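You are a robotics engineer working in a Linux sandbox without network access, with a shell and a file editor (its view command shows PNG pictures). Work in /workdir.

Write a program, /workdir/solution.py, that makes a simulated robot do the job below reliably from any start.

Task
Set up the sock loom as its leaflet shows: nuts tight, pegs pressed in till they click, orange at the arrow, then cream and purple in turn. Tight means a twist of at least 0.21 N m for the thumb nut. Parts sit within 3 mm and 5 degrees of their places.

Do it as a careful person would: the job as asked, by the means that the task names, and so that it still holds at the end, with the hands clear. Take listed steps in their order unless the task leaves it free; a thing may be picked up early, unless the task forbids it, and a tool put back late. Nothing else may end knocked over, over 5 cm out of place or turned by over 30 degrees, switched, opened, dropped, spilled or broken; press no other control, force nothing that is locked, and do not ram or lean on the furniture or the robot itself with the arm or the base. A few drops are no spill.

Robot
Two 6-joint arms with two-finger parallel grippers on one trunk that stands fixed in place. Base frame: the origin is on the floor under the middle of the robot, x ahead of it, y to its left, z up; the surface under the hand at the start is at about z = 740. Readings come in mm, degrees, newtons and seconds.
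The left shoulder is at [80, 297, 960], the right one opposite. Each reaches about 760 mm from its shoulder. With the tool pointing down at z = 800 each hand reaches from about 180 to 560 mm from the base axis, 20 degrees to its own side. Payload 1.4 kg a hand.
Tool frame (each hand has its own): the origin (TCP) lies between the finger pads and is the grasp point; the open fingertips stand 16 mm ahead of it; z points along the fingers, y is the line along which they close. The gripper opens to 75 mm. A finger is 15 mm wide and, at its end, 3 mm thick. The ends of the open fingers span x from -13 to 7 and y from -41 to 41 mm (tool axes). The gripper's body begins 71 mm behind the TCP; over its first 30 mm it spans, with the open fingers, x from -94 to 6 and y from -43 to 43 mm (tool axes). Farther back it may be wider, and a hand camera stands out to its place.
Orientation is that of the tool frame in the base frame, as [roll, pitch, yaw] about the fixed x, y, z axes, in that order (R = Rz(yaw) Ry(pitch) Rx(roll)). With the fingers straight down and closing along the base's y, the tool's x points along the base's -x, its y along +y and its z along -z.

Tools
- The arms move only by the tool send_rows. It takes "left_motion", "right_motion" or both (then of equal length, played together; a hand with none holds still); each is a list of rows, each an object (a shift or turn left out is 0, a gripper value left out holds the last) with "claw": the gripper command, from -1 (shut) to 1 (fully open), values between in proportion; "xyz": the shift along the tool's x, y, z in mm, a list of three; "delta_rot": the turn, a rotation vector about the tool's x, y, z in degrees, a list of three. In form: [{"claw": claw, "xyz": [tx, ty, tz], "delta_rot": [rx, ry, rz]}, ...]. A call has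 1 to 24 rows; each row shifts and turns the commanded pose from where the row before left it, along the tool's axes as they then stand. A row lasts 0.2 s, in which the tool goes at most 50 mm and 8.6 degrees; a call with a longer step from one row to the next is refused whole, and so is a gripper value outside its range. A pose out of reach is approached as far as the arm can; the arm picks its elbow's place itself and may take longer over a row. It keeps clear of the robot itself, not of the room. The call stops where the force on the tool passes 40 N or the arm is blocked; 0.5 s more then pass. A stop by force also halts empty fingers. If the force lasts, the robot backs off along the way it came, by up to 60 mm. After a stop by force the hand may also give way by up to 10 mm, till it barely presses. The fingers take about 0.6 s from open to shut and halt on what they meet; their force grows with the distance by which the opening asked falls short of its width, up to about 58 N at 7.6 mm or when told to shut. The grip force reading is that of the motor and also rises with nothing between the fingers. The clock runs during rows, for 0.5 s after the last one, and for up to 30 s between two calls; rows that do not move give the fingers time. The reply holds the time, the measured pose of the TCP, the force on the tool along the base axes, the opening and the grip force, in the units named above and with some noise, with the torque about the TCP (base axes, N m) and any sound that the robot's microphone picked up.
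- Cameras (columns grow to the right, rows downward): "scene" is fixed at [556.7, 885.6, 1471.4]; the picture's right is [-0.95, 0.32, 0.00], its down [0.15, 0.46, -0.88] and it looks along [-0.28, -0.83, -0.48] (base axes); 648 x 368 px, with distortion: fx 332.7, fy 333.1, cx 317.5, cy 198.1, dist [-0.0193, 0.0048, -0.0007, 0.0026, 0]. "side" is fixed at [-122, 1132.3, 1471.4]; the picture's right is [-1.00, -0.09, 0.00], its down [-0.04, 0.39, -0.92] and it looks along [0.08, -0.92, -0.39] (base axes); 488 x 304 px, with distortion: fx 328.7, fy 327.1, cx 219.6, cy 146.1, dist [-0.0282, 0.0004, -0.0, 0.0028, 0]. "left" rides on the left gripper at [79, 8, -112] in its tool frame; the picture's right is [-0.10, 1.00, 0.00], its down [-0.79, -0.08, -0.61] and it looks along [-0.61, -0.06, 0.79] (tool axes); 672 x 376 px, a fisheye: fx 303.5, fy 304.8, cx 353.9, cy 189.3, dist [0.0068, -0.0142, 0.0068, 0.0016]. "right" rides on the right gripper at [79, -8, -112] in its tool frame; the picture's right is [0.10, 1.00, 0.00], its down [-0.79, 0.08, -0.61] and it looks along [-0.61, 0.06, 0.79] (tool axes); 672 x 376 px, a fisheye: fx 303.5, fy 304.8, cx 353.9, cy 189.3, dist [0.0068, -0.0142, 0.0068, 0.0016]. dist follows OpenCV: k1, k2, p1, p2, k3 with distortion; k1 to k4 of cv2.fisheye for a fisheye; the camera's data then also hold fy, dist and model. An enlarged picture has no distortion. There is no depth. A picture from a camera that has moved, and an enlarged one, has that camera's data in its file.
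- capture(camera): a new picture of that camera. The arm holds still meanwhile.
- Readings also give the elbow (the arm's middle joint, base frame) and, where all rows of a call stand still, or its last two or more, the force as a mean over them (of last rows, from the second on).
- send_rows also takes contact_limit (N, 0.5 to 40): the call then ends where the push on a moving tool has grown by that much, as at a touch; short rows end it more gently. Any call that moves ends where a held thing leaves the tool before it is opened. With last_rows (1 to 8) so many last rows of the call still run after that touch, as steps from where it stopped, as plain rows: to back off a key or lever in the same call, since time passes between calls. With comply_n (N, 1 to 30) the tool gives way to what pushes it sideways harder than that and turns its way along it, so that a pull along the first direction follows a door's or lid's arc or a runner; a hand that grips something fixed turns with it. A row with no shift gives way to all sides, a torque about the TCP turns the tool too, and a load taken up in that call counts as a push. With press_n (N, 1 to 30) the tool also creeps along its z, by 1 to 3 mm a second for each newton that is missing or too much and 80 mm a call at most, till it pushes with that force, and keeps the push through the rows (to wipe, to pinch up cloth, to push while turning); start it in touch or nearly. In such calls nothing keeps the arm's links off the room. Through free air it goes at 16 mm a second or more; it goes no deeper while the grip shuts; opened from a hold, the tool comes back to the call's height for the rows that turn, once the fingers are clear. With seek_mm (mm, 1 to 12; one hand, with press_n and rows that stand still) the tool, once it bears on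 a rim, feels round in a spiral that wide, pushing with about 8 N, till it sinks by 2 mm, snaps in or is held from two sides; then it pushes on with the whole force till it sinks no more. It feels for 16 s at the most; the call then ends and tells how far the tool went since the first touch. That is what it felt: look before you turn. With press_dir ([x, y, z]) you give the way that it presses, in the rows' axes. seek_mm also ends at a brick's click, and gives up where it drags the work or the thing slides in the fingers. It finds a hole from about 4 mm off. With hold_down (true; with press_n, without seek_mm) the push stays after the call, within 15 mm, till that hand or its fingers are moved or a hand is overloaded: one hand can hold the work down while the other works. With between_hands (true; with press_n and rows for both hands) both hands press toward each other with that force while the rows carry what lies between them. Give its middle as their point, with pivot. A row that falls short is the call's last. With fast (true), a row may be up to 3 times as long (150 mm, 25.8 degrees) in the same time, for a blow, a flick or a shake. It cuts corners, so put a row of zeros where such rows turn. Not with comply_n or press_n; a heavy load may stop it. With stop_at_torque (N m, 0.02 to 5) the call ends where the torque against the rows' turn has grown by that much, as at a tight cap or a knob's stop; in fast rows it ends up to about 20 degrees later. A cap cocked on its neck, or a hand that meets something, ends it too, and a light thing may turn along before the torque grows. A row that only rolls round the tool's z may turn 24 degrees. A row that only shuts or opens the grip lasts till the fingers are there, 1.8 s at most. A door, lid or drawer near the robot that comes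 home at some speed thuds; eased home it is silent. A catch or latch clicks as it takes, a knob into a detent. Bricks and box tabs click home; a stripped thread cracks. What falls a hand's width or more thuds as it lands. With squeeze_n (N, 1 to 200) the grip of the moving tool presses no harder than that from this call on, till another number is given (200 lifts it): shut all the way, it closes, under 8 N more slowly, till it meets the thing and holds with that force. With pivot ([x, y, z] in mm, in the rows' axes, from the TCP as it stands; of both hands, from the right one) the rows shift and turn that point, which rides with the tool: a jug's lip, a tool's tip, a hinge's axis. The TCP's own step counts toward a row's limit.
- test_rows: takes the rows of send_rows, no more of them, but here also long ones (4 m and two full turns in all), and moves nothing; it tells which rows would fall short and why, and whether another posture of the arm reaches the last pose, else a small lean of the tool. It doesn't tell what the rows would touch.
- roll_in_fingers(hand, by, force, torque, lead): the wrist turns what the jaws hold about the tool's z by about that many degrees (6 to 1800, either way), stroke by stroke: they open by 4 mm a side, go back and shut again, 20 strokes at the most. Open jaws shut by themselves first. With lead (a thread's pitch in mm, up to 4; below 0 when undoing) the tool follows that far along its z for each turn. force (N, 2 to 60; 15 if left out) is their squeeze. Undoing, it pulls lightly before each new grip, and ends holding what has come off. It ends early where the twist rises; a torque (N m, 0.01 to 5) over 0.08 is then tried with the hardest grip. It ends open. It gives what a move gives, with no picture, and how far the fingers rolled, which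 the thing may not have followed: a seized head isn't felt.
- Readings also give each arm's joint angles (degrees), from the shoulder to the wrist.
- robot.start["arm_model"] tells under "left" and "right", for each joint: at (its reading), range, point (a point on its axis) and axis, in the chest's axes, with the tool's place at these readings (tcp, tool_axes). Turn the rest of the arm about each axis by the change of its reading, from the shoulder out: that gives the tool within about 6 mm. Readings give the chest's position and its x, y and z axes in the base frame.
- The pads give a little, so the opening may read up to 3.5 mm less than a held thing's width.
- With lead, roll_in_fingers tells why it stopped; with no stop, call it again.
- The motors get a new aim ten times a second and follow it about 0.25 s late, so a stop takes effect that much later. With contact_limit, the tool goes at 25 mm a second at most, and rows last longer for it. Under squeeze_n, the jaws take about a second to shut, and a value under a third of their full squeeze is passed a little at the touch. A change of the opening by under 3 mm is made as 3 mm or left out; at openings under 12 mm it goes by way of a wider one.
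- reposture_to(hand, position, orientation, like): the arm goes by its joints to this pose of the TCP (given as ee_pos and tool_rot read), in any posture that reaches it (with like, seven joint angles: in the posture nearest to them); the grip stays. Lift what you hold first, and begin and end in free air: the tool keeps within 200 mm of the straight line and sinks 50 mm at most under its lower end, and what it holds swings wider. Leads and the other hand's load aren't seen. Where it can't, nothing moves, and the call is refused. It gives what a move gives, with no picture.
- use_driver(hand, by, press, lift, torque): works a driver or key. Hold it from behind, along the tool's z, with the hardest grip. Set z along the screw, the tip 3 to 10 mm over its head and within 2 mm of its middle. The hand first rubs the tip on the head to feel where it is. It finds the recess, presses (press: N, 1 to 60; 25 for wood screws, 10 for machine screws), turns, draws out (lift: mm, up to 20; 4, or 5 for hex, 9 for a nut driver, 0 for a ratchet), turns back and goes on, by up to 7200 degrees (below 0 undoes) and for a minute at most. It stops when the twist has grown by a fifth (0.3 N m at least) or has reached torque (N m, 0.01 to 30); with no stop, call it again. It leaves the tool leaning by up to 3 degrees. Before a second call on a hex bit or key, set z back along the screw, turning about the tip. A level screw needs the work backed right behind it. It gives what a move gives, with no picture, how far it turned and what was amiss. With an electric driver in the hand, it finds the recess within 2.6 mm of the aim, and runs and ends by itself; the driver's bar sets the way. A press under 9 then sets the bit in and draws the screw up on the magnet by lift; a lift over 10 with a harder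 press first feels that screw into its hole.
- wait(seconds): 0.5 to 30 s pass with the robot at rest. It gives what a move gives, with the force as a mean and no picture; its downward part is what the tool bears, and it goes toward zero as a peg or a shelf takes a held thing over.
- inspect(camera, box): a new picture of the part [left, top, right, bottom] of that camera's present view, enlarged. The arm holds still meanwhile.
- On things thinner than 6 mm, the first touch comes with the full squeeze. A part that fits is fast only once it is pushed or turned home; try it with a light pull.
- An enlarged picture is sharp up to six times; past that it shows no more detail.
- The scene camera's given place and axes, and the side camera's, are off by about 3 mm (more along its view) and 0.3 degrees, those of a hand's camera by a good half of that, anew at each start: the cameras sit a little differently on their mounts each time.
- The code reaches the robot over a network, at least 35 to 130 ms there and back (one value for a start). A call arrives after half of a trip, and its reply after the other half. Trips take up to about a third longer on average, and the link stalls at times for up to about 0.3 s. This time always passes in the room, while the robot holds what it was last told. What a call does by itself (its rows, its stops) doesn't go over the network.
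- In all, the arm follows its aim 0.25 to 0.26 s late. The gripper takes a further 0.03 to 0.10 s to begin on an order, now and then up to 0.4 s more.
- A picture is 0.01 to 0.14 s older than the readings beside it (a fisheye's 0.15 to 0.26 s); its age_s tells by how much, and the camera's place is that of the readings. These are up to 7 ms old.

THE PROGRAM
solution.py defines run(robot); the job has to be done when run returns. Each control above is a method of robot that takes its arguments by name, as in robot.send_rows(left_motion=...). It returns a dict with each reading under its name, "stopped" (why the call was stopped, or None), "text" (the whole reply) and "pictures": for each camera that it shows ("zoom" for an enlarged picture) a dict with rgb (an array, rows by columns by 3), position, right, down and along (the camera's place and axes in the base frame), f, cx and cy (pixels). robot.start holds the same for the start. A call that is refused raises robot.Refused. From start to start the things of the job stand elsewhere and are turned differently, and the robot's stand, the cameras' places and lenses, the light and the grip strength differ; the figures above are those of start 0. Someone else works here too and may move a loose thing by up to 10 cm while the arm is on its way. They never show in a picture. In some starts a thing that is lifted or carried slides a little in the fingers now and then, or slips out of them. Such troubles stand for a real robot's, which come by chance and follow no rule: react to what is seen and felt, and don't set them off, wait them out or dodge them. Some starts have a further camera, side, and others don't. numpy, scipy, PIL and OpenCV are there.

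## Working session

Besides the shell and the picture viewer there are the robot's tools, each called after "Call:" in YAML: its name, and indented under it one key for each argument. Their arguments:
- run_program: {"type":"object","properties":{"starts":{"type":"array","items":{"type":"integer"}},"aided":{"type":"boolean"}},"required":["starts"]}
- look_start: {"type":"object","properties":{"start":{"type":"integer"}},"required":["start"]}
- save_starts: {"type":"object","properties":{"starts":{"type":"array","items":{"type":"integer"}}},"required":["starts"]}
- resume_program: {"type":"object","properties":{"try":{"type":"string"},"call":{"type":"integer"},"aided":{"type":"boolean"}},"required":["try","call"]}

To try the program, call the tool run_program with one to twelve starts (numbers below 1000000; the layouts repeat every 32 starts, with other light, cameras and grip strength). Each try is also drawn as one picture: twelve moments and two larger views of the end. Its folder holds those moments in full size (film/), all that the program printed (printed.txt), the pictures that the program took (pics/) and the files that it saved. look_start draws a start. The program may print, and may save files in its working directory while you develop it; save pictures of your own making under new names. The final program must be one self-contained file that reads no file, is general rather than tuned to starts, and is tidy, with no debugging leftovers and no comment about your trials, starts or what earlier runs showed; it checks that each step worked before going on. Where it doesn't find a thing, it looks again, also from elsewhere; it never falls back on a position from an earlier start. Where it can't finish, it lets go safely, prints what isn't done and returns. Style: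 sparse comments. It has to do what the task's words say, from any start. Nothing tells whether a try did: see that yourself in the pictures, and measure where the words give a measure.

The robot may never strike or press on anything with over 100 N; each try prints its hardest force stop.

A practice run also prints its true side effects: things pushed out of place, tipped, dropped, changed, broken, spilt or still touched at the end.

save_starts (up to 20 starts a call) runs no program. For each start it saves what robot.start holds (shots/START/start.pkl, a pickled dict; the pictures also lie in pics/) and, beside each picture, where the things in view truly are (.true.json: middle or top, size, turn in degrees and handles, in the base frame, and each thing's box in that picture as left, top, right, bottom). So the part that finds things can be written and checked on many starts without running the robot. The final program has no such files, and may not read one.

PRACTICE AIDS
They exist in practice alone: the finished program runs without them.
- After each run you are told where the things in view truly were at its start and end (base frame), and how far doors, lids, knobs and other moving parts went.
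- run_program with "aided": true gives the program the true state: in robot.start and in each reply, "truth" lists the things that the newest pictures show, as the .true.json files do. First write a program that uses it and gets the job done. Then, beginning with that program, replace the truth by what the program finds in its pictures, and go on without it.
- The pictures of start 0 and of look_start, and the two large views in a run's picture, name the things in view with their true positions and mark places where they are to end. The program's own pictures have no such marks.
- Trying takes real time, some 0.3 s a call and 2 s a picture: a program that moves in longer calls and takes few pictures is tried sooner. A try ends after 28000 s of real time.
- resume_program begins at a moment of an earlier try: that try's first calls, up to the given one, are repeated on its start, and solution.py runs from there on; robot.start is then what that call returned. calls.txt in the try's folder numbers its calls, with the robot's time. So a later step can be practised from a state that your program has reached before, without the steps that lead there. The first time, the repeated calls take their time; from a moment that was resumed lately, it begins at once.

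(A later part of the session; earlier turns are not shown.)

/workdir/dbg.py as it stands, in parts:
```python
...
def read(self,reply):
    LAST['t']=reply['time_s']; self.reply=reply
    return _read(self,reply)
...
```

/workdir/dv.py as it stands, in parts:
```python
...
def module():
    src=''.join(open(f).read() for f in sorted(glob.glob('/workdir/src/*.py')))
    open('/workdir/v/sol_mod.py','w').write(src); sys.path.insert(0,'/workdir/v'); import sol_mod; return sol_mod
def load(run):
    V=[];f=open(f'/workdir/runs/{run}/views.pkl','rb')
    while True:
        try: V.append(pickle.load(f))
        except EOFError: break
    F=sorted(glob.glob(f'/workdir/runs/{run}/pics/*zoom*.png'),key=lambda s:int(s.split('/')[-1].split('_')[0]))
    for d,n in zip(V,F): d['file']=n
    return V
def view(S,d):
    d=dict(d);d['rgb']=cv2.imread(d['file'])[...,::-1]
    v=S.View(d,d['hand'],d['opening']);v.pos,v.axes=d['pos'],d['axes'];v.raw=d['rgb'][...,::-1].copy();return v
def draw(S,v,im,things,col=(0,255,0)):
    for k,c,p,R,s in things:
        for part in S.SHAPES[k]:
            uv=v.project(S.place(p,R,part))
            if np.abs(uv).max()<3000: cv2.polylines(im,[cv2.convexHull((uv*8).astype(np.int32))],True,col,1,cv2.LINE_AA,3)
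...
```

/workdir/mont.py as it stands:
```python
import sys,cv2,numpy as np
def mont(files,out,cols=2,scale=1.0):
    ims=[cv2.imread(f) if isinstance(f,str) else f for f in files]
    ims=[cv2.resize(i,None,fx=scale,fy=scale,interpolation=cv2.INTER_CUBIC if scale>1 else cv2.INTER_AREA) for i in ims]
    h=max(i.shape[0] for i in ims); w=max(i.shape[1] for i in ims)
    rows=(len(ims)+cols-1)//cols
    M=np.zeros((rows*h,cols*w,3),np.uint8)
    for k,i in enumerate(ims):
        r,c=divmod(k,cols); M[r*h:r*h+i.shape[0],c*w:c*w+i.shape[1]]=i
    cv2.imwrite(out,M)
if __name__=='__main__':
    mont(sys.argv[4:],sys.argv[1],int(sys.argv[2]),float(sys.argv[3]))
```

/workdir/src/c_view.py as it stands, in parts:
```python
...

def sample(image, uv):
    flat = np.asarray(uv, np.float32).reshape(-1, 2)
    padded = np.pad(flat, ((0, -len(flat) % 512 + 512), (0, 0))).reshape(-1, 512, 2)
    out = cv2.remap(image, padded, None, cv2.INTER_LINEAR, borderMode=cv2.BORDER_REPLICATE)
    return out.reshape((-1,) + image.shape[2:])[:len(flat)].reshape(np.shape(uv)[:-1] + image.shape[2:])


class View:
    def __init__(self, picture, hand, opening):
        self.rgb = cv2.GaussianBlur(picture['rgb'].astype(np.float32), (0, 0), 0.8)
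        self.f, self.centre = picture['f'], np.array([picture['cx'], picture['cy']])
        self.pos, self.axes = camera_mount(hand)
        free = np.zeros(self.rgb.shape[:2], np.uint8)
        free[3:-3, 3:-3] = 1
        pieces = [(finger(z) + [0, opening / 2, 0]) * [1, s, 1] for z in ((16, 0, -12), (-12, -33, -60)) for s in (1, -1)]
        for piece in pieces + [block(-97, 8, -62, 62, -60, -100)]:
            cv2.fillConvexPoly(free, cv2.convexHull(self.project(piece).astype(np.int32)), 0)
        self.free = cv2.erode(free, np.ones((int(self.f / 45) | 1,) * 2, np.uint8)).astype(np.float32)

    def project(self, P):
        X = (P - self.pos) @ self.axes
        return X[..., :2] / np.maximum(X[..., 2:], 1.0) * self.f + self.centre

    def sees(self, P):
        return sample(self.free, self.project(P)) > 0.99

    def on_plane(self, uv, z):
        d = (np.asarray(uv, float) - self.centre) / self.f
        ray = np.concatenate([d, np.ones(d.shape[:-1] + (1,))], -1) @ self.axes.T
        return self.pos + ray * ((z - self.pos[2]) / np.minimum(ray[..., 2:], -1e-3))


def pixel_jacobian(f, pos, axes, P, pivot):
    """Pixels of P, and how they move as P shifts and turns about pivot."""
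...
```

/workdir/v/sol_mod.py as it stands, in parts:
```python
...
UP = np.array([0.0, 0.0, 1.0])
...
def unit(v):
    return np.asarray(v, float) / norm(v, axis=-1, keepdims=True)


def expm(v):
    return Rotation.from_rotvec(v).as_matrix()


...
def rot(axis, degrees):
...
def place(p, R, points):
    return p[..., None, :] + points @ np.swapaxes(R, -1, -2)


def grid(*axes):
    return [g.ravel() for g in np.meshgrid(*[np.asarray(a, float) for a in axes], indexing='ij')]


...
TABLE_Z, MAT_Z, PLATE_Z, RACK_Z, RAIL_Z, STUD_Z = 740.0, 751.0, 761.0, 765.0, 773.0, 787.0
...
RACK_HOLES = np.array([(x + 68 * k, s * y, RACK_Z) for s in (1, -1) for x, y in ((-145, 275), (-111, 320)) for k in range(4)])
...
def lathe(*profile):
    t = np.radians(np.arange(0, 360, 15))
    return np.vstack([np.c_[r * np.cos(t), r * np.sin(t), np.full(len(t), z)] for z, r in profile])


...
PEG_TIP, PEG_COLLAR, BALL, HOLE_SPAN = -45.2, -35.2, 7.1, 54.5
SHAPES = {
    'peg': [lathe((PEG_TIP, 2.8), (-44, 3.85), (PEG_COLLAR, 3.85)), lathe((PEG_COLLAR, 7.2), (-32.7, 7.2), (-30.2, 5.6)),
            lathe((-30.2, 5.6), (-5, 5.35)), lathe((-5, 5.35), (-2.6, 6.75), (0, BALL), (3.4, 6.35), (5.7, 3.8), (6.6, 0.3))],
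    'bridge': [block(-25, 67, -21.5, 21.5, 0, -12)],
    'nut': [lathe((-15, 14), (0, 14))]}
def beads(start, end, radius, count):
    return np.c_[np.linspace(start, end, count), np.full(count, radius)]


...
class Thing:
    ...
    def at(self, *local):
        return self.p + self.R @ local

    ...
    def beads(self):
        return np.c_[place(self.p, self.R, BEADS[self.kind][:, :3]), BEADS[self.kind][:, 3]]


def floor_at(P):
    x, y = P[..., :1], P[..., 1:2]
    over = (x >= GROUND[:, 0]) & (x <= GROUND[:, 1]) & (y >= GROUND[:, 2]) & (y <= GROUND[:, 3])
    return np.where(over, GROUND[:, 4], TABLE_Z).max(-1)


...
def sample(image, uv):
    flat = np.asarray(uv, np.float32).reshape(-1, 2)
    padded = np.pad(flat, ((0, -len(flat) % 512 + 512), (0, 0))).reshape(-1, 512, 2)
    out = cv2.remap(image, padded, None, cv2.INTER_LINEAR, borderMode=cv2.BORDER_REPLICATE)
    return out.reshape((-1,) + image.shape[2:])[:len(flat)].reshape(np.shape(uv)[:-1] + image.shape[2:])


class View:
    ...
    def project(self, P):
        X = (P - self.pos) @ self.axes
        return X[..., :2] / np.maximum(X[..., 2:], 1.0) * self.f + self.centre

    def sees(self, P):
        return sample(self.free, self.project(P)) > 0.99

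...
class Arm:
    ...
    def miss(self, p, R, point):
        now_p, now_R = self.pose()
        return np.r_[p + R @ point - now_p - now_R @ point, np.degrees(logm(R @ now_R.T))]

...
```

View /workdir/runs/014_start40/film.png

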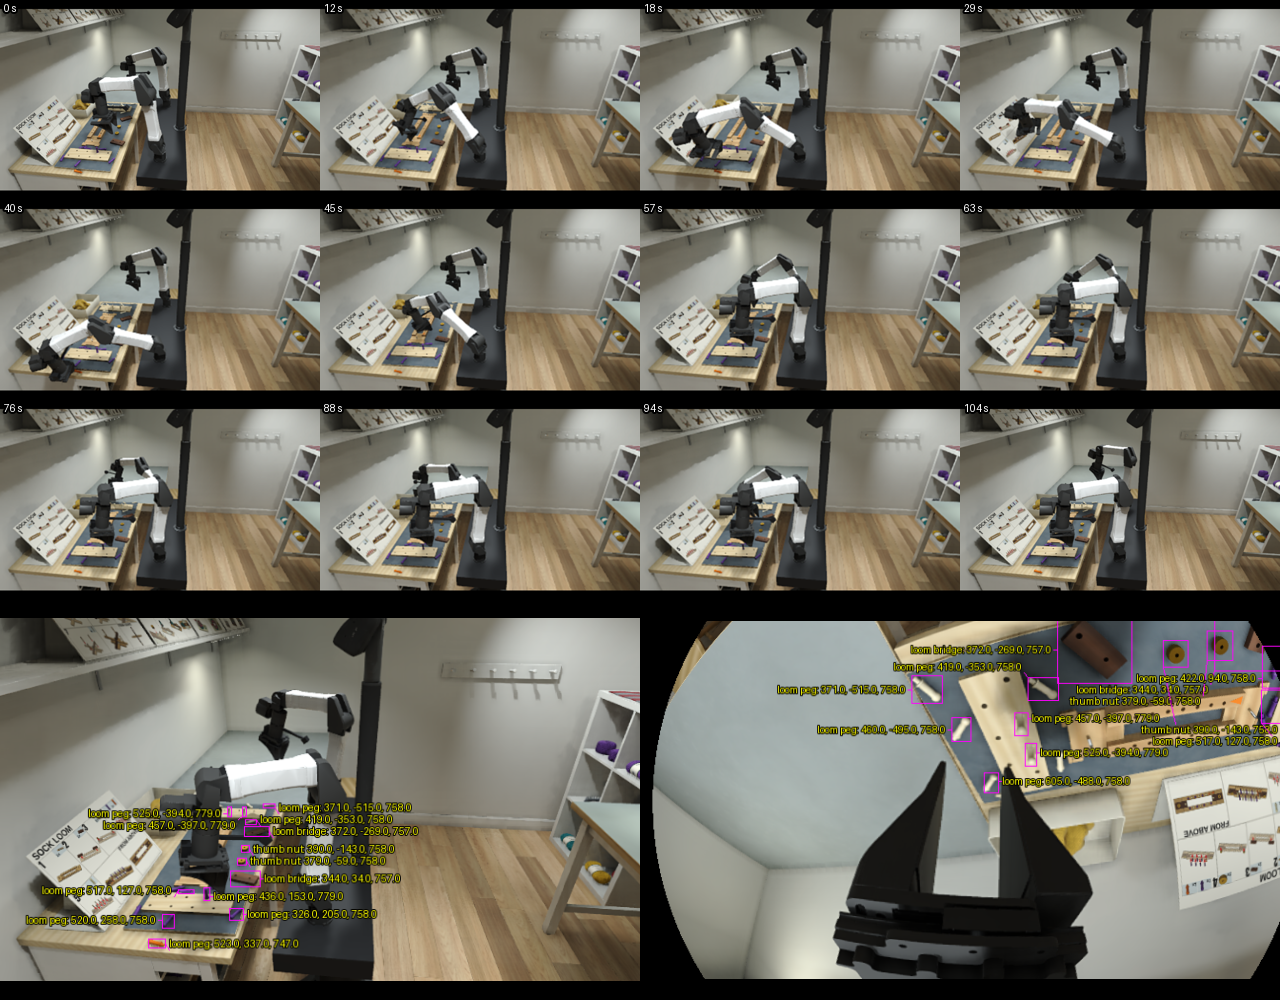

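```bash
cd /workdir
cat > ds.py <<'E'
from dv import *
np.set_printoptions(precision=2,suppress=True,linewidth=190)
S=module()
ORG={0:(440,-90),1:(440,-90),2:(490,-90),3:(540,-190),4:(540,-140),5:(540,-40),6:(390,-90),7:(490,-140),8:(540,-90),9:(590,-40),10:(490,-90),11:(390,-140),12:(440,-240),13:(540,-90),14:(540,-90),15:(440,-40)}
RUNS=['013_start0']+['014_start%d'%s for s in (33,3,37,6,71,40,9,106,43,12,77,46)]
def views(run):
    o=np.array(ORG[int(run.split('start')[1])%32]+(0,),float)
    for d in load(run):
        if run.endswith('start40') and d['n']>12: break
        d['T']=[dict(t,c=np.array(t['centre'])-o) for t in d['truth'] or []]
        yield d,view(S,d)
E
cat > p1.py <<'E'
from ds import *
rng=np.random.default_rng(0)
def pts(x0,x1,y0,y1,z): return np.c_[rng.uniform(x0,x1,300),rng.uniform(y0,y1,300),np.full(300,z)]
REG=dict(mat=np.vstack([pts(-195,-70,-400,400,751),pts(70,130,-240,240,751)]),rack=np.vstack([pts(-165,110,257,337,765),pts(-165,110,-337,-257,765)]),rail=pts(-47,-25,-130,95,773),table=np.vstack([pts(-235,-215,-400,400,740),pts(-200,130,425,440,740),pts(-200,130,-440,-425,740)]))
for run in RUNS:
  for hand in ('left','right'):
    C={}
    for d,v in views(run):
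        if d['hand']!=hand or not d['holes']: continue
        for k,P in REG.items():
            m=v.sees(P)
            if m.sum()>20: C.setdefault(k,[]).append(np.median(S.sample(v.rgb,v.project(P[m])),0))
        for t in d['T']:
            P=t['c']+([8,0,7] if 'nut' in t['name'] else [0,0,4])
            if v.sees(P) and S.unit(v.pos-P)[2]>.7: C.setdefault(t['name'].split()[1]+('' if 'peg' not in t['name'] else 'L' if P[1]>0 else 'R'),[]).append(S.sample(v.rgb,v.project(P)))
    f=lambda c:'%3d %+.2f %+.2f'%(c[1],np.log(c[0]/c[1]),np.log(c[2]/c[1]))
    print(run[4:].ljust(8),hand[0],' | '.join(f(np.median(np.array(C[k])+8,0)) if k in C else ' '*15 for k in ('mat','rack','rail','table','pegL','pegR','nut','bridge')))
E
echo "mat rack rail table pegL pegR nut bridge (G, logR/G, logB/G)"; python3 p1.py
```

```text
mat rack rail table pegL pegR nut bridge (G, logR/G, logB/G)
start0   l  96 -0.13 +0.09 | 173 +0.06 -0.20 | 143 +0.17 -0.33 | 188 +0.06 -0.18 |  64 +0.44 +0.80 |                 | 144 +0.19 -1.19 |  91 +0.18 -0.10
start0   r  93 -0.13 +0.04 | 200 +0.01 -0.15 | 113 +0.18 -0.37 | 193 +0.02 -0.15 |                 | 217 -0.03 -0.09 | 114 +0.21 -1.17 |  56 +0.21 -0.13
start33  l  96 -0.10 +0.02 | 165 +0.10 -0.22 | 143 +0.19 -0.37 | 189 +0.10 -0.22 |  68 +0.48 +0.26 |                 | 120 +0.25 -1.24 |  56 +0.31 -0.27
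start33  r  84 -0.11 -0.14 | 163 +0.06 -0.22 | 116 +0.22 -0.45 | 162 +0.06 -0.24 |                 | 145 +0.03 -0.17 | 101 +0.26 -1.19 |  57 +0.29 -0.18
start3   l 139 -0.21 +0.07 | 219 -0.03 -0.15 | 180 +0.07 -0.27 | 206 -0.04 -0.14 |  86 +0.29 +0.49 |                 | 138 +0.10 -1.16 |  74 +0.16 -0.13
start3   r 129 -0.07 +0.05 | 239 +0.06 -0.19 | 173 +0.17 -0.32 | 228 +0.07 -0.19 |                 | 227 +0.03 -0.11 | 135 +0.23 -1.22 | 123 +0.24 -0.19
start37  l  96 -0.08 +0.05 | 195 +0.11 -0.22 | 148 +0.22 -0.41 | 192 +0.10 -0.20 |  67 +0.37 +0.64 |                 | 119 +0.27 -1.22 |  99 +0.27 -0.14
start37  r  93 -0.07 +0.04 | 184 +0.09 -0.19 | 154 +0.21 -0.35 | 148 +0.10 -0.21 |                 | 151 +0.07 -0.15 | 128 +0.24 -1.23 |  59 +0.33 -0.19
start6   l 109 -0.05 +0.01 | 199 +0.11 -0.23 | 149 +0.20 -0.36 | 139 +0.30 -0.07 |  81 +0.35 +0.18 |                 | 171 +0.24 -1.22 |  89 +0.24 -0.22
start6   r 102 -0.05 -0.03 | 208 +0.06 -0.21 | 141 +0.15 -0.34 | 181 +0.07 -0.21 |                 | 225 +0.02 -0.14 | 191 +0.20 -1.14 |  77 +0.33 -0.28
start71  l  93 -0.14 +0.04 | 170 +0.04 -0.21 | 136 +0.16 -0.40 | 170 +0.05 -0.20 |  72 +0.29 +0.55 |                 | 130 +0.19 -1.19 |  72 +0.20 -0.19
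start71  r  92 -0.09 -0.12 | 181 +0.06 -0.19 | 120 +0.16 -0.39 | 170 +0.08 -0.21 |                 | 180 +0.03 -0.13 | 127 +0.22 -1.24 |  87 +0.27 -0.17
start40  l 141 -0.14 +0.07 | 224 +0.05 -0.18 | 191 +0.16 -0.31 | 229 +0.08 -0.18 |  99 +0.30 +0.55 |                 | 171 +0.18 -1.16 | 137 +0.15 -0.10
start40  r                 |                 |                 |                 |                 |                 |                 |                
start9   l 117 -0.10 +0.07 | 205 +0.07 -0.19 | 176 +0.17 -0.32 | 196 +0.08 -0.20 |  83 +0.35 +0.60 |                 | 148 +0.21 -1.20 | 102 +0.26 -0.18
start9   r 131 -0.11 +0.03 | 229 +0.06 -0.20 | 195 +0.17 -0.31 | 209 +0.07 -0.20 |                 | 176 +0.06 -0.22 | 179 +0.20 -1.18 |  66 +0.34 -0.28
start106 l  95 -0.07 +0.06 | 176 +0.09 -0.21 | 142 +0.19 -0.37 | 201 +0.09 -0.19 |  81 +0.33 +0.40 |                 | 140 +0.23 -1.19 |  83 +0.23 -0.12
start106 r  85 -0.11 -0.06 | 168 +0.07 -0.17 | 115 +0.19 -0.33 | 157 +0.07 -0.17 |                 | 177 +0.03 -0.11 | 101 +0.24 -1.20 |  53 +0.33 -0.20
start43  l  99 -0.08 +0.03 | 197 +0.10 -0.22 | 141 +0.21 -0.39 | 173 +0.10 -0.21 |  73 +0.44 +0.56 |                 | 118 +0.26 -1.25 |  88 +0.22 -0.14
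start43  r  76 -0.08 +0.02 | 167 +0.06 -0.19 | 116 +0.19 -0.40 | 152 +0.07 -0.19 |                 | 172 +0.02 -0.14 | 128 +0.21 -1.21 |  63 +0.35 -0.29
start12  l  93 -0.06 +0.06 | 190 +0.08 -0.20 | 134 +0.20 -0.40 | 193 +0.07 -0.20 |  80 +0.38 +0.49 |                 |  98 +0.30 -1.23 |  97 +0.33 -0.16
start12  r 103 -0.09 +0.04 | 197 +0.08 -0.21 | 147 +0.20 -0.34 | 193 +0.09 -0.20 |                 | 215 +0.05 -0.15 | 142 +0.22 -1.19 |  75 +0.31 -0.20
start77  l 108 -0.16 +0.08 | 182 +0.04 -0.17 | 159 +0.14 -0.28 | 210 +0.03 -0.17 |  91 +0.32 +0.55 |                 | 131 +0.17 -1.16 |  87 +0.15 -0.11
start77  r  97 -0.12 +0.03 | 192 +0.04 -0.18 | 159 +0.15 -0.28 | 173 +0.05 -0.17 |                 | 204 +0.00 -0.10 | 113 +0.20 -1.22 |  63 +0.27 -0.16
start46  l  97 -0.06 +0.07 | 163 +0.10 -0.19 | 142 +0.21 -0.32 | 179 +0.09 -0.18 |  60 +0.45 +0.68 |                 | 119 +0.27 -1.19 |  82 +0.29 -0.09
start46  r 100 -0.08 -0.00 | 195 +0.10 -0.16 | 156 +0.22 -0.36 | 185 +0.11 -0.19 |                 | 209 +0.05 -0.11 | 129 +0.27 -1.19 |  70 +0.32 -0.16
```

```bash
cd /workdir && python3 - <<'E'
s=open('src/c_view.py').read()
s=s.replace("""    def project(self, P):""","""    def balance(self, tint):
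        \"\"\"Takes the camera's colour cast from the mat, if enough of it shows, and returns it.\"\"\"
        logs = np.log(self.rgb + 8)
        hue = logs[..., ::2] - logs[..., 1:2] - MAT_HUE
        P = np.stack(grid(range(-195, 135, 8), range(-400, 400, 8), [MAT_Z]), -1)
        seen = sample(hue, self.project(P[self.sees(P) & (floor_at(P) == MAT_Z)]))
        seen = seen[(np.abs(seen).max(1, initial=0) < 0.2) & (seen[:, 0] - seen[:, 1] < 0.17)]
        tint = np.median(seen, 0) if len(seen) > 100 else tint
        red, blue = np.moveaxis((hue - tint + MAT_HUE).astype(np.float32), -1, 0)
        warm = red - blue
        self.like = {
            'purple': ramp(red + blue, 0.1, 0.45) * ramp(blue, 0, 0.12), 'orange': ramp(red, 0.4, 0.6) * ramp(blue, -0.3, -0.5),
            'cream': ramp(warm, -0.08, 0.03) * ramp(warm, 0.5, 0.35) * ramp(red + blue, 0.1, 0),
            'brass': ramp(blue, -0.5, -0.8) * ramp(red, 0.55, 0.4), 'wood': ramp(warm, -0.02, 0.12),
            'brown': ramp(red, 0.02, 0.12) * ramp(red + blue, -0.1, -0.03) * ramp(blue, 0.15, 0.03) * ramp(red, 0.7, 0.55)}
        return tint

    def scale(self, P):
        return self.f / max((P - self.pos) @ self.axes[:, 2], 30.0)

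    def project(self, P):""")
s=s.replace("""class View:""","""def ramp(value, zero, one):
    return np.clip((value - zero) / (one - zero), 0, 1)


class View:""")
s=s.replace("""def sample(image, uv):""","""MAT_HUE = np.array([-0.1, 0.05])
CONTRAST = np.array([[0.33, 1.5, 0.6], [0.33, 0, -1.2], [0.33, -1.5, 0.6]], np.float32)


def sample(image, uv):""")
open('src/c_view.py','w').write(s)
E
cat > src/d_find.py <<'E'
# ---------------------------------------------------------------- finding things

PEG_COLOURS = ('orange', 'purple', 'cream')


def outline(view, pieces, step):
    """Points along the silhouette of convex pieces, and their outward normals in the picture."""
    hulls = []
    for P in pieces:
        uv = view.project(P)
        order = cv2.convexHull(uv.astype(np.float32), returnPoints=False)[:, 0]
        side = np.roll(uv[order], -1, 0) - uv[order]
        length = norm(side, axis=1) + 1e-9
        hulls.append((P[order], uv[order], side[:, ::-1] * [1, -1] / length[:, None], length))
    points, normals = [], []
    for P, _, out, length in hulls:
        ends = np.cumsum(length)
        along = np.arange(step / 2, min(ends[-1], 4000), step)
        k = np.searchsorted(ends, along)
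        Q = P[k] + (np.roll(P, -1, 0) - P)[k] * (1 - (ends[k] - along) / length[k])[:, None]
        beside = view.project(Q) + 1.5 * out[k]
        bare = np.all([(beside @ n.T - (uv * n).sum(1)).max(1) > 0 for _, uv, n, _ in hulls], 0)
        points.append(Q[bare])
        normals.append(out[k][bare])
    return np.vstack(points), np.vstack(normals)


def find_edges(view, P, normals, reach, colour):
    """Along each normal: the offset of the likeliest edge of something of this colour, its strength and its sidedness."""
    t = np.arange(-int(reach) - 3, int(reach) + 4)
    uv = view.project(P)[:, None] + normals[:, None] * t[:, None]
    S, like = sample(view.rgb, uv) + 14, sample(view.like[colour], uv)
    slope = norm((S[:, 2:] - S[:, :-2]) / S.mean(1, keepdims=True) @ CONTRAST, axis=2)
    before, here, after = slope[:, 1:-3], slope[:, 2:-2], slope[:, 3:-1]
    inside, outside = like[:, :-6], like[:, 6:]
    merit = here / (here + 0.1) * (here >= before) * (here > after) * (0.3 + inside) * (1.3 - 0.8 * outside)
    pick = np.arange(len(P)), (merit * np.exp(-0.5 * (t[3:-3] / reach) ** 2)).argmax(1)
    bulge = np.maximum(2 * here[pick] - before[pick] - after[pick], 1e-6)
    offset = t[3:-3][pick[1]] + np.clip(0.5 * (after[pick] - before[pick]) / bulge, -0.5, 0.5)
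    return offset, ramp(here[pick], 0.015, 0.08) * (merit[pick] > 0), (inside - outside)[pick]


def fit(view, thing, shift_sd, turn_sd, reaches=(5, 3, 2, 1.2, 0.8), axes=np.eye(3)):
    """Moves the thing's silhouette onto the picture's edges; the score is the share of it that finds them."""
    scale = view.scale(thing.middle())
    spread = np.zeros((6, 6))
    spread[:3, :3], spread[3:, 3:] = axes * shift_sd, axes * np.radians(turn_sd)
    found, x = Thing(thing.kind, thing.colour, thing.p, thing.R, 0.0), np.zeros(6)
    for reach in reaches:
        P, normals = outline(view, [place(found.p, found.R, s) for s in SHAPES[thing.kind]], max(1.5, 1.2 * scale))
        seen = view.sees(P)
        found.seen = seen.mean() if len(P) else 0.0
        if found.seen < 0.4:
            return found
        P, normals, reach = P[seen], normals[seen], max(2.0, reach * scale)
        offset, strength, _ = find_edges(view, P, normals, reach, thing.colour)
        J = np.einsum('ij,ijk->ik', normals, pixel_jacobian(view.f, view.pos, view.axes, P, found.p)[1]) @ spread
        step, noise = np.zeros(6), max(0.7, 0.3 * scale)
        for width in (reach, reach / 2, reach / 3, reach / 4):
            weight = strength / (1 + ((offset - J @ step) / max(width, noise)) ** 2) ** 2 / (1.5 * noise) ** 2
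            step = np.linalg.solve(J.T * weight @ J + np.eye(6), J.T * weight @ offset - x)
        x = x + step
        found.p, found.R = thing.p + (spread @ x)[:3], expm((spread @ x)[3:]) @ thing.R
    core = found.beads()[:, :3]
    core = core[view.sees(core)]
    colour = sample(view.like[thing.colour], view.project(core)).mean() if len(core) else 0.0
    found.score = np.mean(strength * np.exp(-0.5 * ((offset - J @ step) / noise) ** 2)) * ramp(colour, 0.15, 0.6)
    return found


def peg_frame(towards_ball):
    z = unit(towards_ball)
    x = unit(np.cross([0.36, 0.48, 0.8], z))
    return np.array([x, np.cross(z, x), z]).T


def on_floor(view, uv, height):
    for z in (RAIL_Z, RACK_Z, PLATE_Z, MAT_Z, TABLE_Z):
        P = view.on_plane(uv, z + height)
        if floor_at(P) >= z:
            break
    return P


def bars(view, colours):
    """Middles, directions and colours of peg-sized bars in the picture, as seen from above."""
    corners = view.on_plane(np.argwhere(view.free[::24, ::24])[:, ::-1] * 24, MAT_Z + 7)[:, :2]
    low = np.clip(np.maximum(corners.min(0), view.pos[:2] - 300), (-260, -500), (100, 400))
    high = np.maximum(np.minimum(np.minimum(corners.max(0), view.pos[:2] + 300), (185, 470)), low + 60)
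    X, Y = np.meshgrid(np.arange(low[0], high[0]), np.arange(low[1], high[1]))
    P = np.stack([X, Y, np.full(X.shape, MAT_Z + 7)], -1)
    uv = view.project(P)
    valid = (view.sees(P) & (unit(view.pos - P)[..., 2] > 0.6)).astype(np.float32)
    image = np.log(sample(view.rgb, uv) + 14) @ CONTRAST
    gx, gy = (cv2.Sobel(image, -1, a, 1 - a, scale=0.25) for a in (1, 0))
    xx, xy, yy = (gx * gx).sum(2), (gx * gy).sum(2), (gy * gy).sum(2)
    likes = [sample(view.like[c], uv) * valid for c in colours]
    U, V = np.meshgrid(np.arange(-32, 33), np.arange(-32, 33))
    angles, scores = np.radians(np.arange(0, 180, 9)), []
    for a in angles:
        c, s = float(np.cos(a)), float(np.sin(a))
        along, across = U * c + V * s, V * c - U * s

        def mean(values, mask):
            return cv2.filter2D(values, -1, mask.astype(np.float32) / mask.sum(), borderType=cv2.BORDER_CONSTANT)

        def edges(i, j):
            slope = np.sqrt(np.abs(xx * i * i + 2 * xy * i * j + yy * j * j)) - 0.5 * np.sqrt(np.abs(xx * j * j - 2 * xy * i * j + yy * i * i))
            return cv2.dilate(slope.clip(0) / (slope.clip(0) + 0.06) * valid, np.ones((3, 3), np.uint8))

        flank, end = edges(-s, c), edges(c, s)
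        flanks = np.minimum(*[mean(flank, (np.abs(along) < 20) & (np.abs(across - d) < 0.8)) for d in (6, -6)])
        ends = np.minimum(*[mean(end, (np.abs(along - d) < 1.5) & (np.abs(across) < 3)) for d in (26, -26)])
        scores.append([(flanks + 0.5 * ends) * mean(like, (np.abs(along) < 24) & (np.abs(across) < 3.5)) for like in likes])
    scores = np.array(scores).reshape((-1,) + X.shape)
    best = scores.max(0)
    peaks = np.argwhere((best > 0.4) & (best == cv2.dilate(best, np.ones((11, 11), np.uint8))))
    for i, j in sorted(peaks, key=lambda peak: -best[tuple(peak)])[:22]:
        a, colour = divmod(scores[:, i, j].argmax(), len(colours))
        yield P[i, j], np.array([np.cos(angles[a]), np.sin(angles[a]), 0]), colours[colour]


def lying_peg(view, middle, way, colour):
    ball, collar = (on_floor(view, view.project(middle + way * d), BALL) for d in (19, -15))
    guess = Thing('peg', colour, ball, peg_frame(ball - collar))
    return fit(view, guess, (4, 4, 2.5), (10, 10, 10))


def standing_peg(view, hole, colours=PEG_COLOURS):
    guesses = [Thing('peg', colour, hole - PEG_COLLAR * UP, np.eye(3)) for colour in colours]
    guess = max(guesses, key=lambda t: sample(view.like[t.colour], view.project(t.beads()[:7, :3])).mean())
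    return fit(view, guess, (0.8, 0.8, 1), (1, 1, 1), (2.5, 1.5, 1, 0.8))


def blobs(view, colour, width, z):
    size = int(width * view.f / max(view.pos[2] - z, 100)) | 1
    mask = cv2.morphologyEx(((view.like[colour] > 0.5) * view.free).astype(np.uint8), cv2.MORPH_OPEN, np.ones((size, size), np.uint8))
    for contour in cv2.findContours(mask, cv2.RETR_EXTERNAL, cv2.CHAIN_APPROX_NONE)[0]:
        (x, y), (a, b), turn = cv2.minAreaRect(view.on_plane(contour[:, 0], z)[:, :2].astype(np.float32))
        if -260 < x < 165 and -480 < y < 460:
            yield np.array([x, y, z]), max(a, b), min(a, b), turn + 90 * (b > a)


def nuts(view):
    for centre, length, width, _ in blobs(view, 'brass', 4, MAT_Z + 8):
        if 14 < width and length < 75:
            guess = Thing('nut', 'brass', on_floor(view, view.project(centre), 7.5) + 7.5 * UP, np.eye(3))
            yield fit(view, guess, (5, 5, 1.5), (2, 2, 1))


def bridges(view):
    for centre, length, width, turn in blobs(view, 'brown', 12, MAT_Z + 8):
        if 25 < width < 75 and 60 < length < 125:
            found = fit(view, Thing('bridge', 'brown', centre + 4 * UP - rot('z', turn) @ [21, 0, 0], rot('z', turn)),
                        (6, 6, 3), (9, 9, 8), (9, 6, 4, 2, 1.2, 0.8))
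            ways = [found, Thing('bridge', 'brown', found.at(42, 0, 0), found.R @ rot('z', 180), found.score)]
            ways[1].seen = found.seen
            yield min(ways, key=lambda t: hole_shade(view, t.p, t.R, 3.8) + hole_shade(view, t.at(HOLE_SPAN, 0, 0), t.R, 4.2))


def hole_shade(view, p, R, radius):
    """Brightness within a would-be hole against that round it."""
    inner, outer = (sample(view.rgb, view.project(place(p, R, lathe((0, r))))).mean() + 5 for r in (0.55 * radius, radius + 2.5))
    return inner / outer


def overlap(a, b):
    A, B = a.beads(), b.beads()
    return (A[:, None, 3] + B[:, 3] - norm(A[:, None, :3] - B[:, :3], axis=2)).max()


def loose_things(view, least=0.55):
    found = list(nuts(view)) + list(bridges(view))
    for middle, way, colour in bars(view, PEG_COLOURS):
        found += [lying_peg(view, middle, s * way, colour) for s in (1, -1)]
    found += [standing_peg(view, hole) for hole in RACK_HOLES if view.sees(hole + 25 * UP)]
    kept = []
    for thing in sorted(found, key=lambda t: -t.score * (1 + t.seen)):
        if thing.score > least and thing.seen > 0.7 and all(overlap(thing, other) < 5 for other in kept):
            kept.append(thing)
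    return kept


E
cat > p2.py <<'E'
from ds import *
import time,multiprocessing as mp
cv2.setNumThreads(1)
def job(run):
    out=[];tint={}
    for d,v in views(run):
        if d['tag']=='cal' and d['n'] not in (0,): continue
        tint[d['hand']]=v.balance(tint.get(d['hand'],np.zeros(2)))
        t0=time.time();T=S.loose_things(v,0.3)
        vis=[bool(v.sees(t['c']+np.array([[0,0,0],[28,0,0],[-28,0,0],[0,28,0],[0,-28,0.]])).all() and S.unit(v.pos-t['c'])[2]>.75) for t in d['T']]
        out.append(dict(run=run,n=d['n'],tag=d['tag'],holes=d['holes'],T=d['T'],vis=vis,dt=time.time()-t0,found=[(t.kind,t.colour,t.p,t.R,t.score,t.seen,t.middle()) for t in T]))
    return out
if __name__=='__main__':
    with mp.Pool(2) as P: R=sum(P.map(job,RUNS[:int(sys.argv[1])]),[])
    pickle.dump(R,open('v/det.pkl','wb')); print(len(R),np.mean([r['dt'] for r in R]))
E
cat > p3.py <<'E'
from ds import *
R=pickle.load(open('v/det.pkl','rb'))
tp={};fp={};miss=[];bad=[]
for run in RUNS:
    Q=[r for r in R if r['run']==run]
    strong=[(r['n'],f) for r in Q for f in r['found'] if f[4]>.6]
    for r in Q:
        for t,vis in zip(r['T'],r['vis']):
            k=t['name'].split()[1]
            if k=='peg': k=('cream' if t['c'][1]<0 else 'purple')+('S' if t['c'][2]>770 else 'T' if t['c'][2]<756 else '')
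            m=[f for f in r['found'] if f[0] in t['name'] and np.linalg.norm(f[6]-t['c'])<7]
            if vis:
                tp.setdefault(k,[]).append((m[0][4] if m else 0,*(m[0][6]-t['c'] if m else [np.nan]*3)))
                if not m or m[0][4]<.55: miss.append((run,r['n'],k,t['c'],round(m[0][4],2) if m else 0))
        for f in r['found']:
            known=any(f[0] in t['name'] and np.linalg.norm(f[6]-t['c'])<7 for t in r['T'])
            twins=[g for n,g in strong if n!=r['n'] and g[0]==f[0] and np.linalg.norm(g[6]-f[6])<5]
            ax=2 if f[0]=='peg' else 0
            flip=f[0]!='nut' and len(twins)>1 and np.mean([g[3][:,ax]@f[3][:,ax] for g in twins])<-.3
            if flip or not known and (not twins or f[0]!='peg'):
                fp.setdefault(f[1],[]).append(f[4])
                if f[4]>.5: bad.append((run,r['n'],f[1]+(' flip' if flip else ''),f[6],round(f[4],2)))
for k,v in tp.items():
    v=np.array(v);print(k.ljust(8),len(v),'score pct',np.percentile(v[:,0],[2,5,10,25,50,90]),'err',np.nanmean(v[:,1:],0),np.nanstd(v[:,1:],0))
for k,v in fp.items(): print('false',k,len(v),np.sort(v)[::-1][:10])
pickle.dump((miss,bad),open('v/mb.pkl','wb'));print(len(miss),len(bad))
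E
cat > p4.py <<'E'
from ds import *
R=pickle.load(open('v/det.pkl','rb'));L=pickle.load(open('v/mb.pkl','rb'))[int(sys.argv[1])];ims=[]
if len(sys.argv)>2: L=[l for l in L if sys.argv[2] in l[2]]
for run,n,k,c,s in L[::max(1,-(-len(L)//40))]:
    d=load(run)[n];v=view(S,d);im=cv2.resize(v.raw,None,fx=2,fy=2,interpolation=cv2.INTER_CUBIC);v.f*=2;v.centre=v.centre*2+.5
    r=[r for r in R if r['run']==run and r['n']==n][0];draw(S,v,im,[f[:5] for f in r['found']])
    u=v.project(c);h=int((65 if 'br' in k else 42)*v.scale(c));im=cv2.resize(cv2.getRectSubPix(im,(2*h,2*h),tuple(u)),(200,200),interpolation=cv2.INTER_AREA)
    cv2.putText(im,'%s %d %s %.2f'%(run[9:],n,k,s),(2,12),0,.45,(0,0,255));ims.append(im)
mont(ims,'v/a.png',8,1)
E
time python3 p2.py 13 && python3 p3.py && python3 p4.py 0
```

```text
315 1.066445084980556
purpleS  58 score pct [0.05 0.5  0.78 0.83 0.85 0.9 ] err [ 0.05 -0.09  2.55] [0.2  0.87 0.19]
purple   248 score pct [0.   0.63 0.68 0.76 0.83 0.93] err [0.4  0.02 0.44] [1.12 0.99 1.61]
purpleT  28 score pct [0.46 0.58 0.74 0.83 0.86 0.93] err [0.16 0.61 0.07] [1.37 0.88 1.51]
bridge   90 score pct [0.   0.72 0.78 0.86 0.91 0.98] err [ 0.02 -0.08  0.27] [1.17 0.94 1.38]
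nut      102 score pct [0.46 0.54 0.58 0.6  0.63 0.97] err [ 0.44 -0.15  0.88] [0.72 0.91 0.69]
cream    216 score pct [0.11 0.63 0.73 0.82 0.88 0.94] err [-0.14 -0.19  2.46] [1.07 1.05 1.97]
creamS   51 score pct [0.   0.46 0.5  0.56 0.61 0.73] err [0.22 0.05 2.3 ] [0.7  0.35 0.79]
creamT   26 score pct [0.   0.14 0.54 0.6  0.76 0.88] err [-0.38 -0.71  1.64] [1.34 1.55 2.11]
false purple 45 [0.91 0.85 0.84 0.81 0.76 0.75 0.74 0.74 0.72 0.71]
false cream 853 [0.91 0.88 0.86 0.84 0.75 0.75 0.75 0.75 0.75 0.72]
false orange 6 [0.83 0.76 0.63 0.52 0.41 0.31]
false brown 8 [0.94 0.88 0.86 0.8  0.75 0.68 0.67 0.6 ]
false brass 1 [0.47]
49 149
real	2m59.715s
user	5m42.995s
sys	0m2.105s
```

```bash
cd /workdir && ls -la . src runs | head -100 && wc -l src/*.py
```

```text
.:
total 156
drwxr-xr-x 10 agent agent  4096 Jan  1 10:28 .
drwxr-xr-x 22 root  root   4096 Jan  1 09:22 ..
drwxr-xr-x  2 agent agent  4096 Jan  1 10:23 __pycache__
-rw-r--r--  1 agent agent  9564 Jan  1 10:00 arm0.py
-rwxr-xr-x  1 agent agent    90 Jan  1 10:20 build.sh
-rw-r--r--  1 agent agent  5523 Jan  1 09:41 cal0.py
-rw-r--r--  1 agent agent  1402 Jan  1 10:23 dbg.py
-rw-r--r--  1 agent agent   642 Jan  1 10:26 ds.py
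-rw-r--r--  1 agent agent  1498 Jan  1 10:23 dv.py
-rw-r--r--  1 agent agent  2905 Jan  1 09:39 kin.py
-rw-r--r--  1 agent agent   617 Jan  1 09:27 mont.py
drwxr-xr-x  2 agent agent  4096 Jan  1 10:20 old
-rw-r--r--  1 agent agent  1012 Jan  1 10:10 ortho.py
-rw-r--r--  1 agent agent  1246 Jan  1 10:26 p1.py
-rw-r--r--  1 agent agent   831 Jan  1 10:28 p2.py
-rw-r--r--  1 agent agent  1632 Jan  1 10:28 p3.py
-rw-r--r--  1 agent agent   719 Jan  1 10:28 p4.py
drwxr-xr-x  2 agent agent  4096 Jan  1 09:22 pics
drwxr-xr-x 32 agent agent  4096 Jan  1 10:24 runs
drwxr-xr-x 18 agent agent  4096 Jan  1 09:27 shots
-rw-r--r--  1 agent agent 30381 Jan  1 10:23 solution.py
drwxr-xr-x  2 agent agent  4096 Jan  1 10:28 src
drwxr-xr-x  3 agent agent  4096 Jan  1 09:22 start0
-rw-r--r--  1 agent agent   774 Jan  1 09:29 truth.py
drwxr-xr-x  2 agent agent  4096 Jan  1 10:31 v
-rw-r--r--  1 agent agent   321 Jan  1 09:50 vw.py
-rw-r--r--  1 agent agent  1224 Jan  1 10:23 x7.py
-rw-r--r--  1 agent agent  1009 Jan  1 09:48 xc.py

runs:
total 128
drwxr-xr-x 32 agent agent 4096 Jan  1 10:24 .
drwxr-xr-x 10 agent agent 4096 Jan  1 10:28 ..
drwxr-xr-x  4 agent agent 4096 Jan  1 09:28 002_start0
drwxr-xr-x  4 agent agent 4096 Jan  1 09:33 003_start0
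drwxr-xr-x  4 agent agent 4096 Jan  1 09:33 003_start33
drwxr-xr-x  4 agent agent 4096 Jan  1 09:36 004_start0
drwxr-xr-x  4 agent agent 4096 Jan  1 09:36 004_start32
drwxr-xr-x  4 agent agent 4096 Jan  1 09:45 005_start12
drwxr-xr-x  4 agent agent 4096 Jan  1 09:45 005_start3
drwxr-xr-x  4 agent agent 4096 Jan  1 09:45 005_start6
drwxr-xr-x  4 agent agent 4096 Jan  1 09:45 005_start9
drwxr-xr-x  4 agent agent 4096 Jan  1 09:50 006_start0
drwxr-xr-x  4 agent agent 4096 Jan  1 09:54 007_start0
drwxr-xr-x  4 agent agent 4096 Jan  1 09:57 008_start0
drwxr-xr-x  4 agent agent 4096 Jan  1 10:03 009_start0
drwxr-xr-x  4 agent agent 4096 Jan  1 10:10 010_start0
drwxr-xr-x  4 agent agent 4096 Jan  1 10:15 011_start0
drwxr-xr-x  4 agent agent 4096 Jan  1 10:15 011_start35
drwxr-xr-x  4 agent agent 4096 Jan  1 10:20 012_start0
drwxr-xr-x  4 agent agent 4096 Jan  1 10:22 013_start0
drwxr-xr-x  4 agent agent 4096 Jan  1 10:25 014_start106
drwxr-xr-x  4 agent agent 4096 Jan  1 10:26 014_start12
drwxr-xr-x  4 agent agent 4096 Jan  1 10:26 014_start3
drwxr-xr-x  4 agent agent 4096 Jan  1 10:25 014_start33
drwxr-xr-x  4 agent agent 4096 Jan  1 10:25 014_start37
drwxr-xr-x  4 agent agent 4096 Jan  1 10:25 014_start40
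drwxr-xr-x  4 agent agent 4096 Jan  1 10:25 014_start43
drwxr-xr-x  4 agent agent 4096 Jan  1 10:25 014_start46
drwxr-xr-x  4 agent agent 4096 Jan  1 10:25 014_start6
drwxr-xr-x  4 agent agent 4096 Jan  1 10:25 014_start71
drwxr-xr-x  4 agent agent 4096 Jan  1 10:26 014_start77
drwxr-xr-x  4 agent agent 4096 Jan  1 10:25 014_start9

src:
total 56
drwxr-xr-x  2 agent agent  4096 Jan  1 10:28 .
drwxr-xr-x 10 agent agent  4096 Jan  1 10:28 ..
-rw-r--r--  1 agent agent  4997 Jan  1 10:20 a_kin.py
-rw-r--r--  1 agent agent  4934 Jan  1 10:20 b_world.py
-rw-r--r--  1 agent agent  7181 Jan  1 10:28 c_view.py
-rw-r--r--  1 agent agent  9620 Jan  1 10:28 d_find.py
-rw-r--r--  1 agent agent 12089 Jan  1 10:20 e_arm.py
  140 src/a_kin.py
  114 src/b_world.py
  149 src/c_view.py
  183 src/d_find.py
  244 src/e_arm.py
  830 total
```

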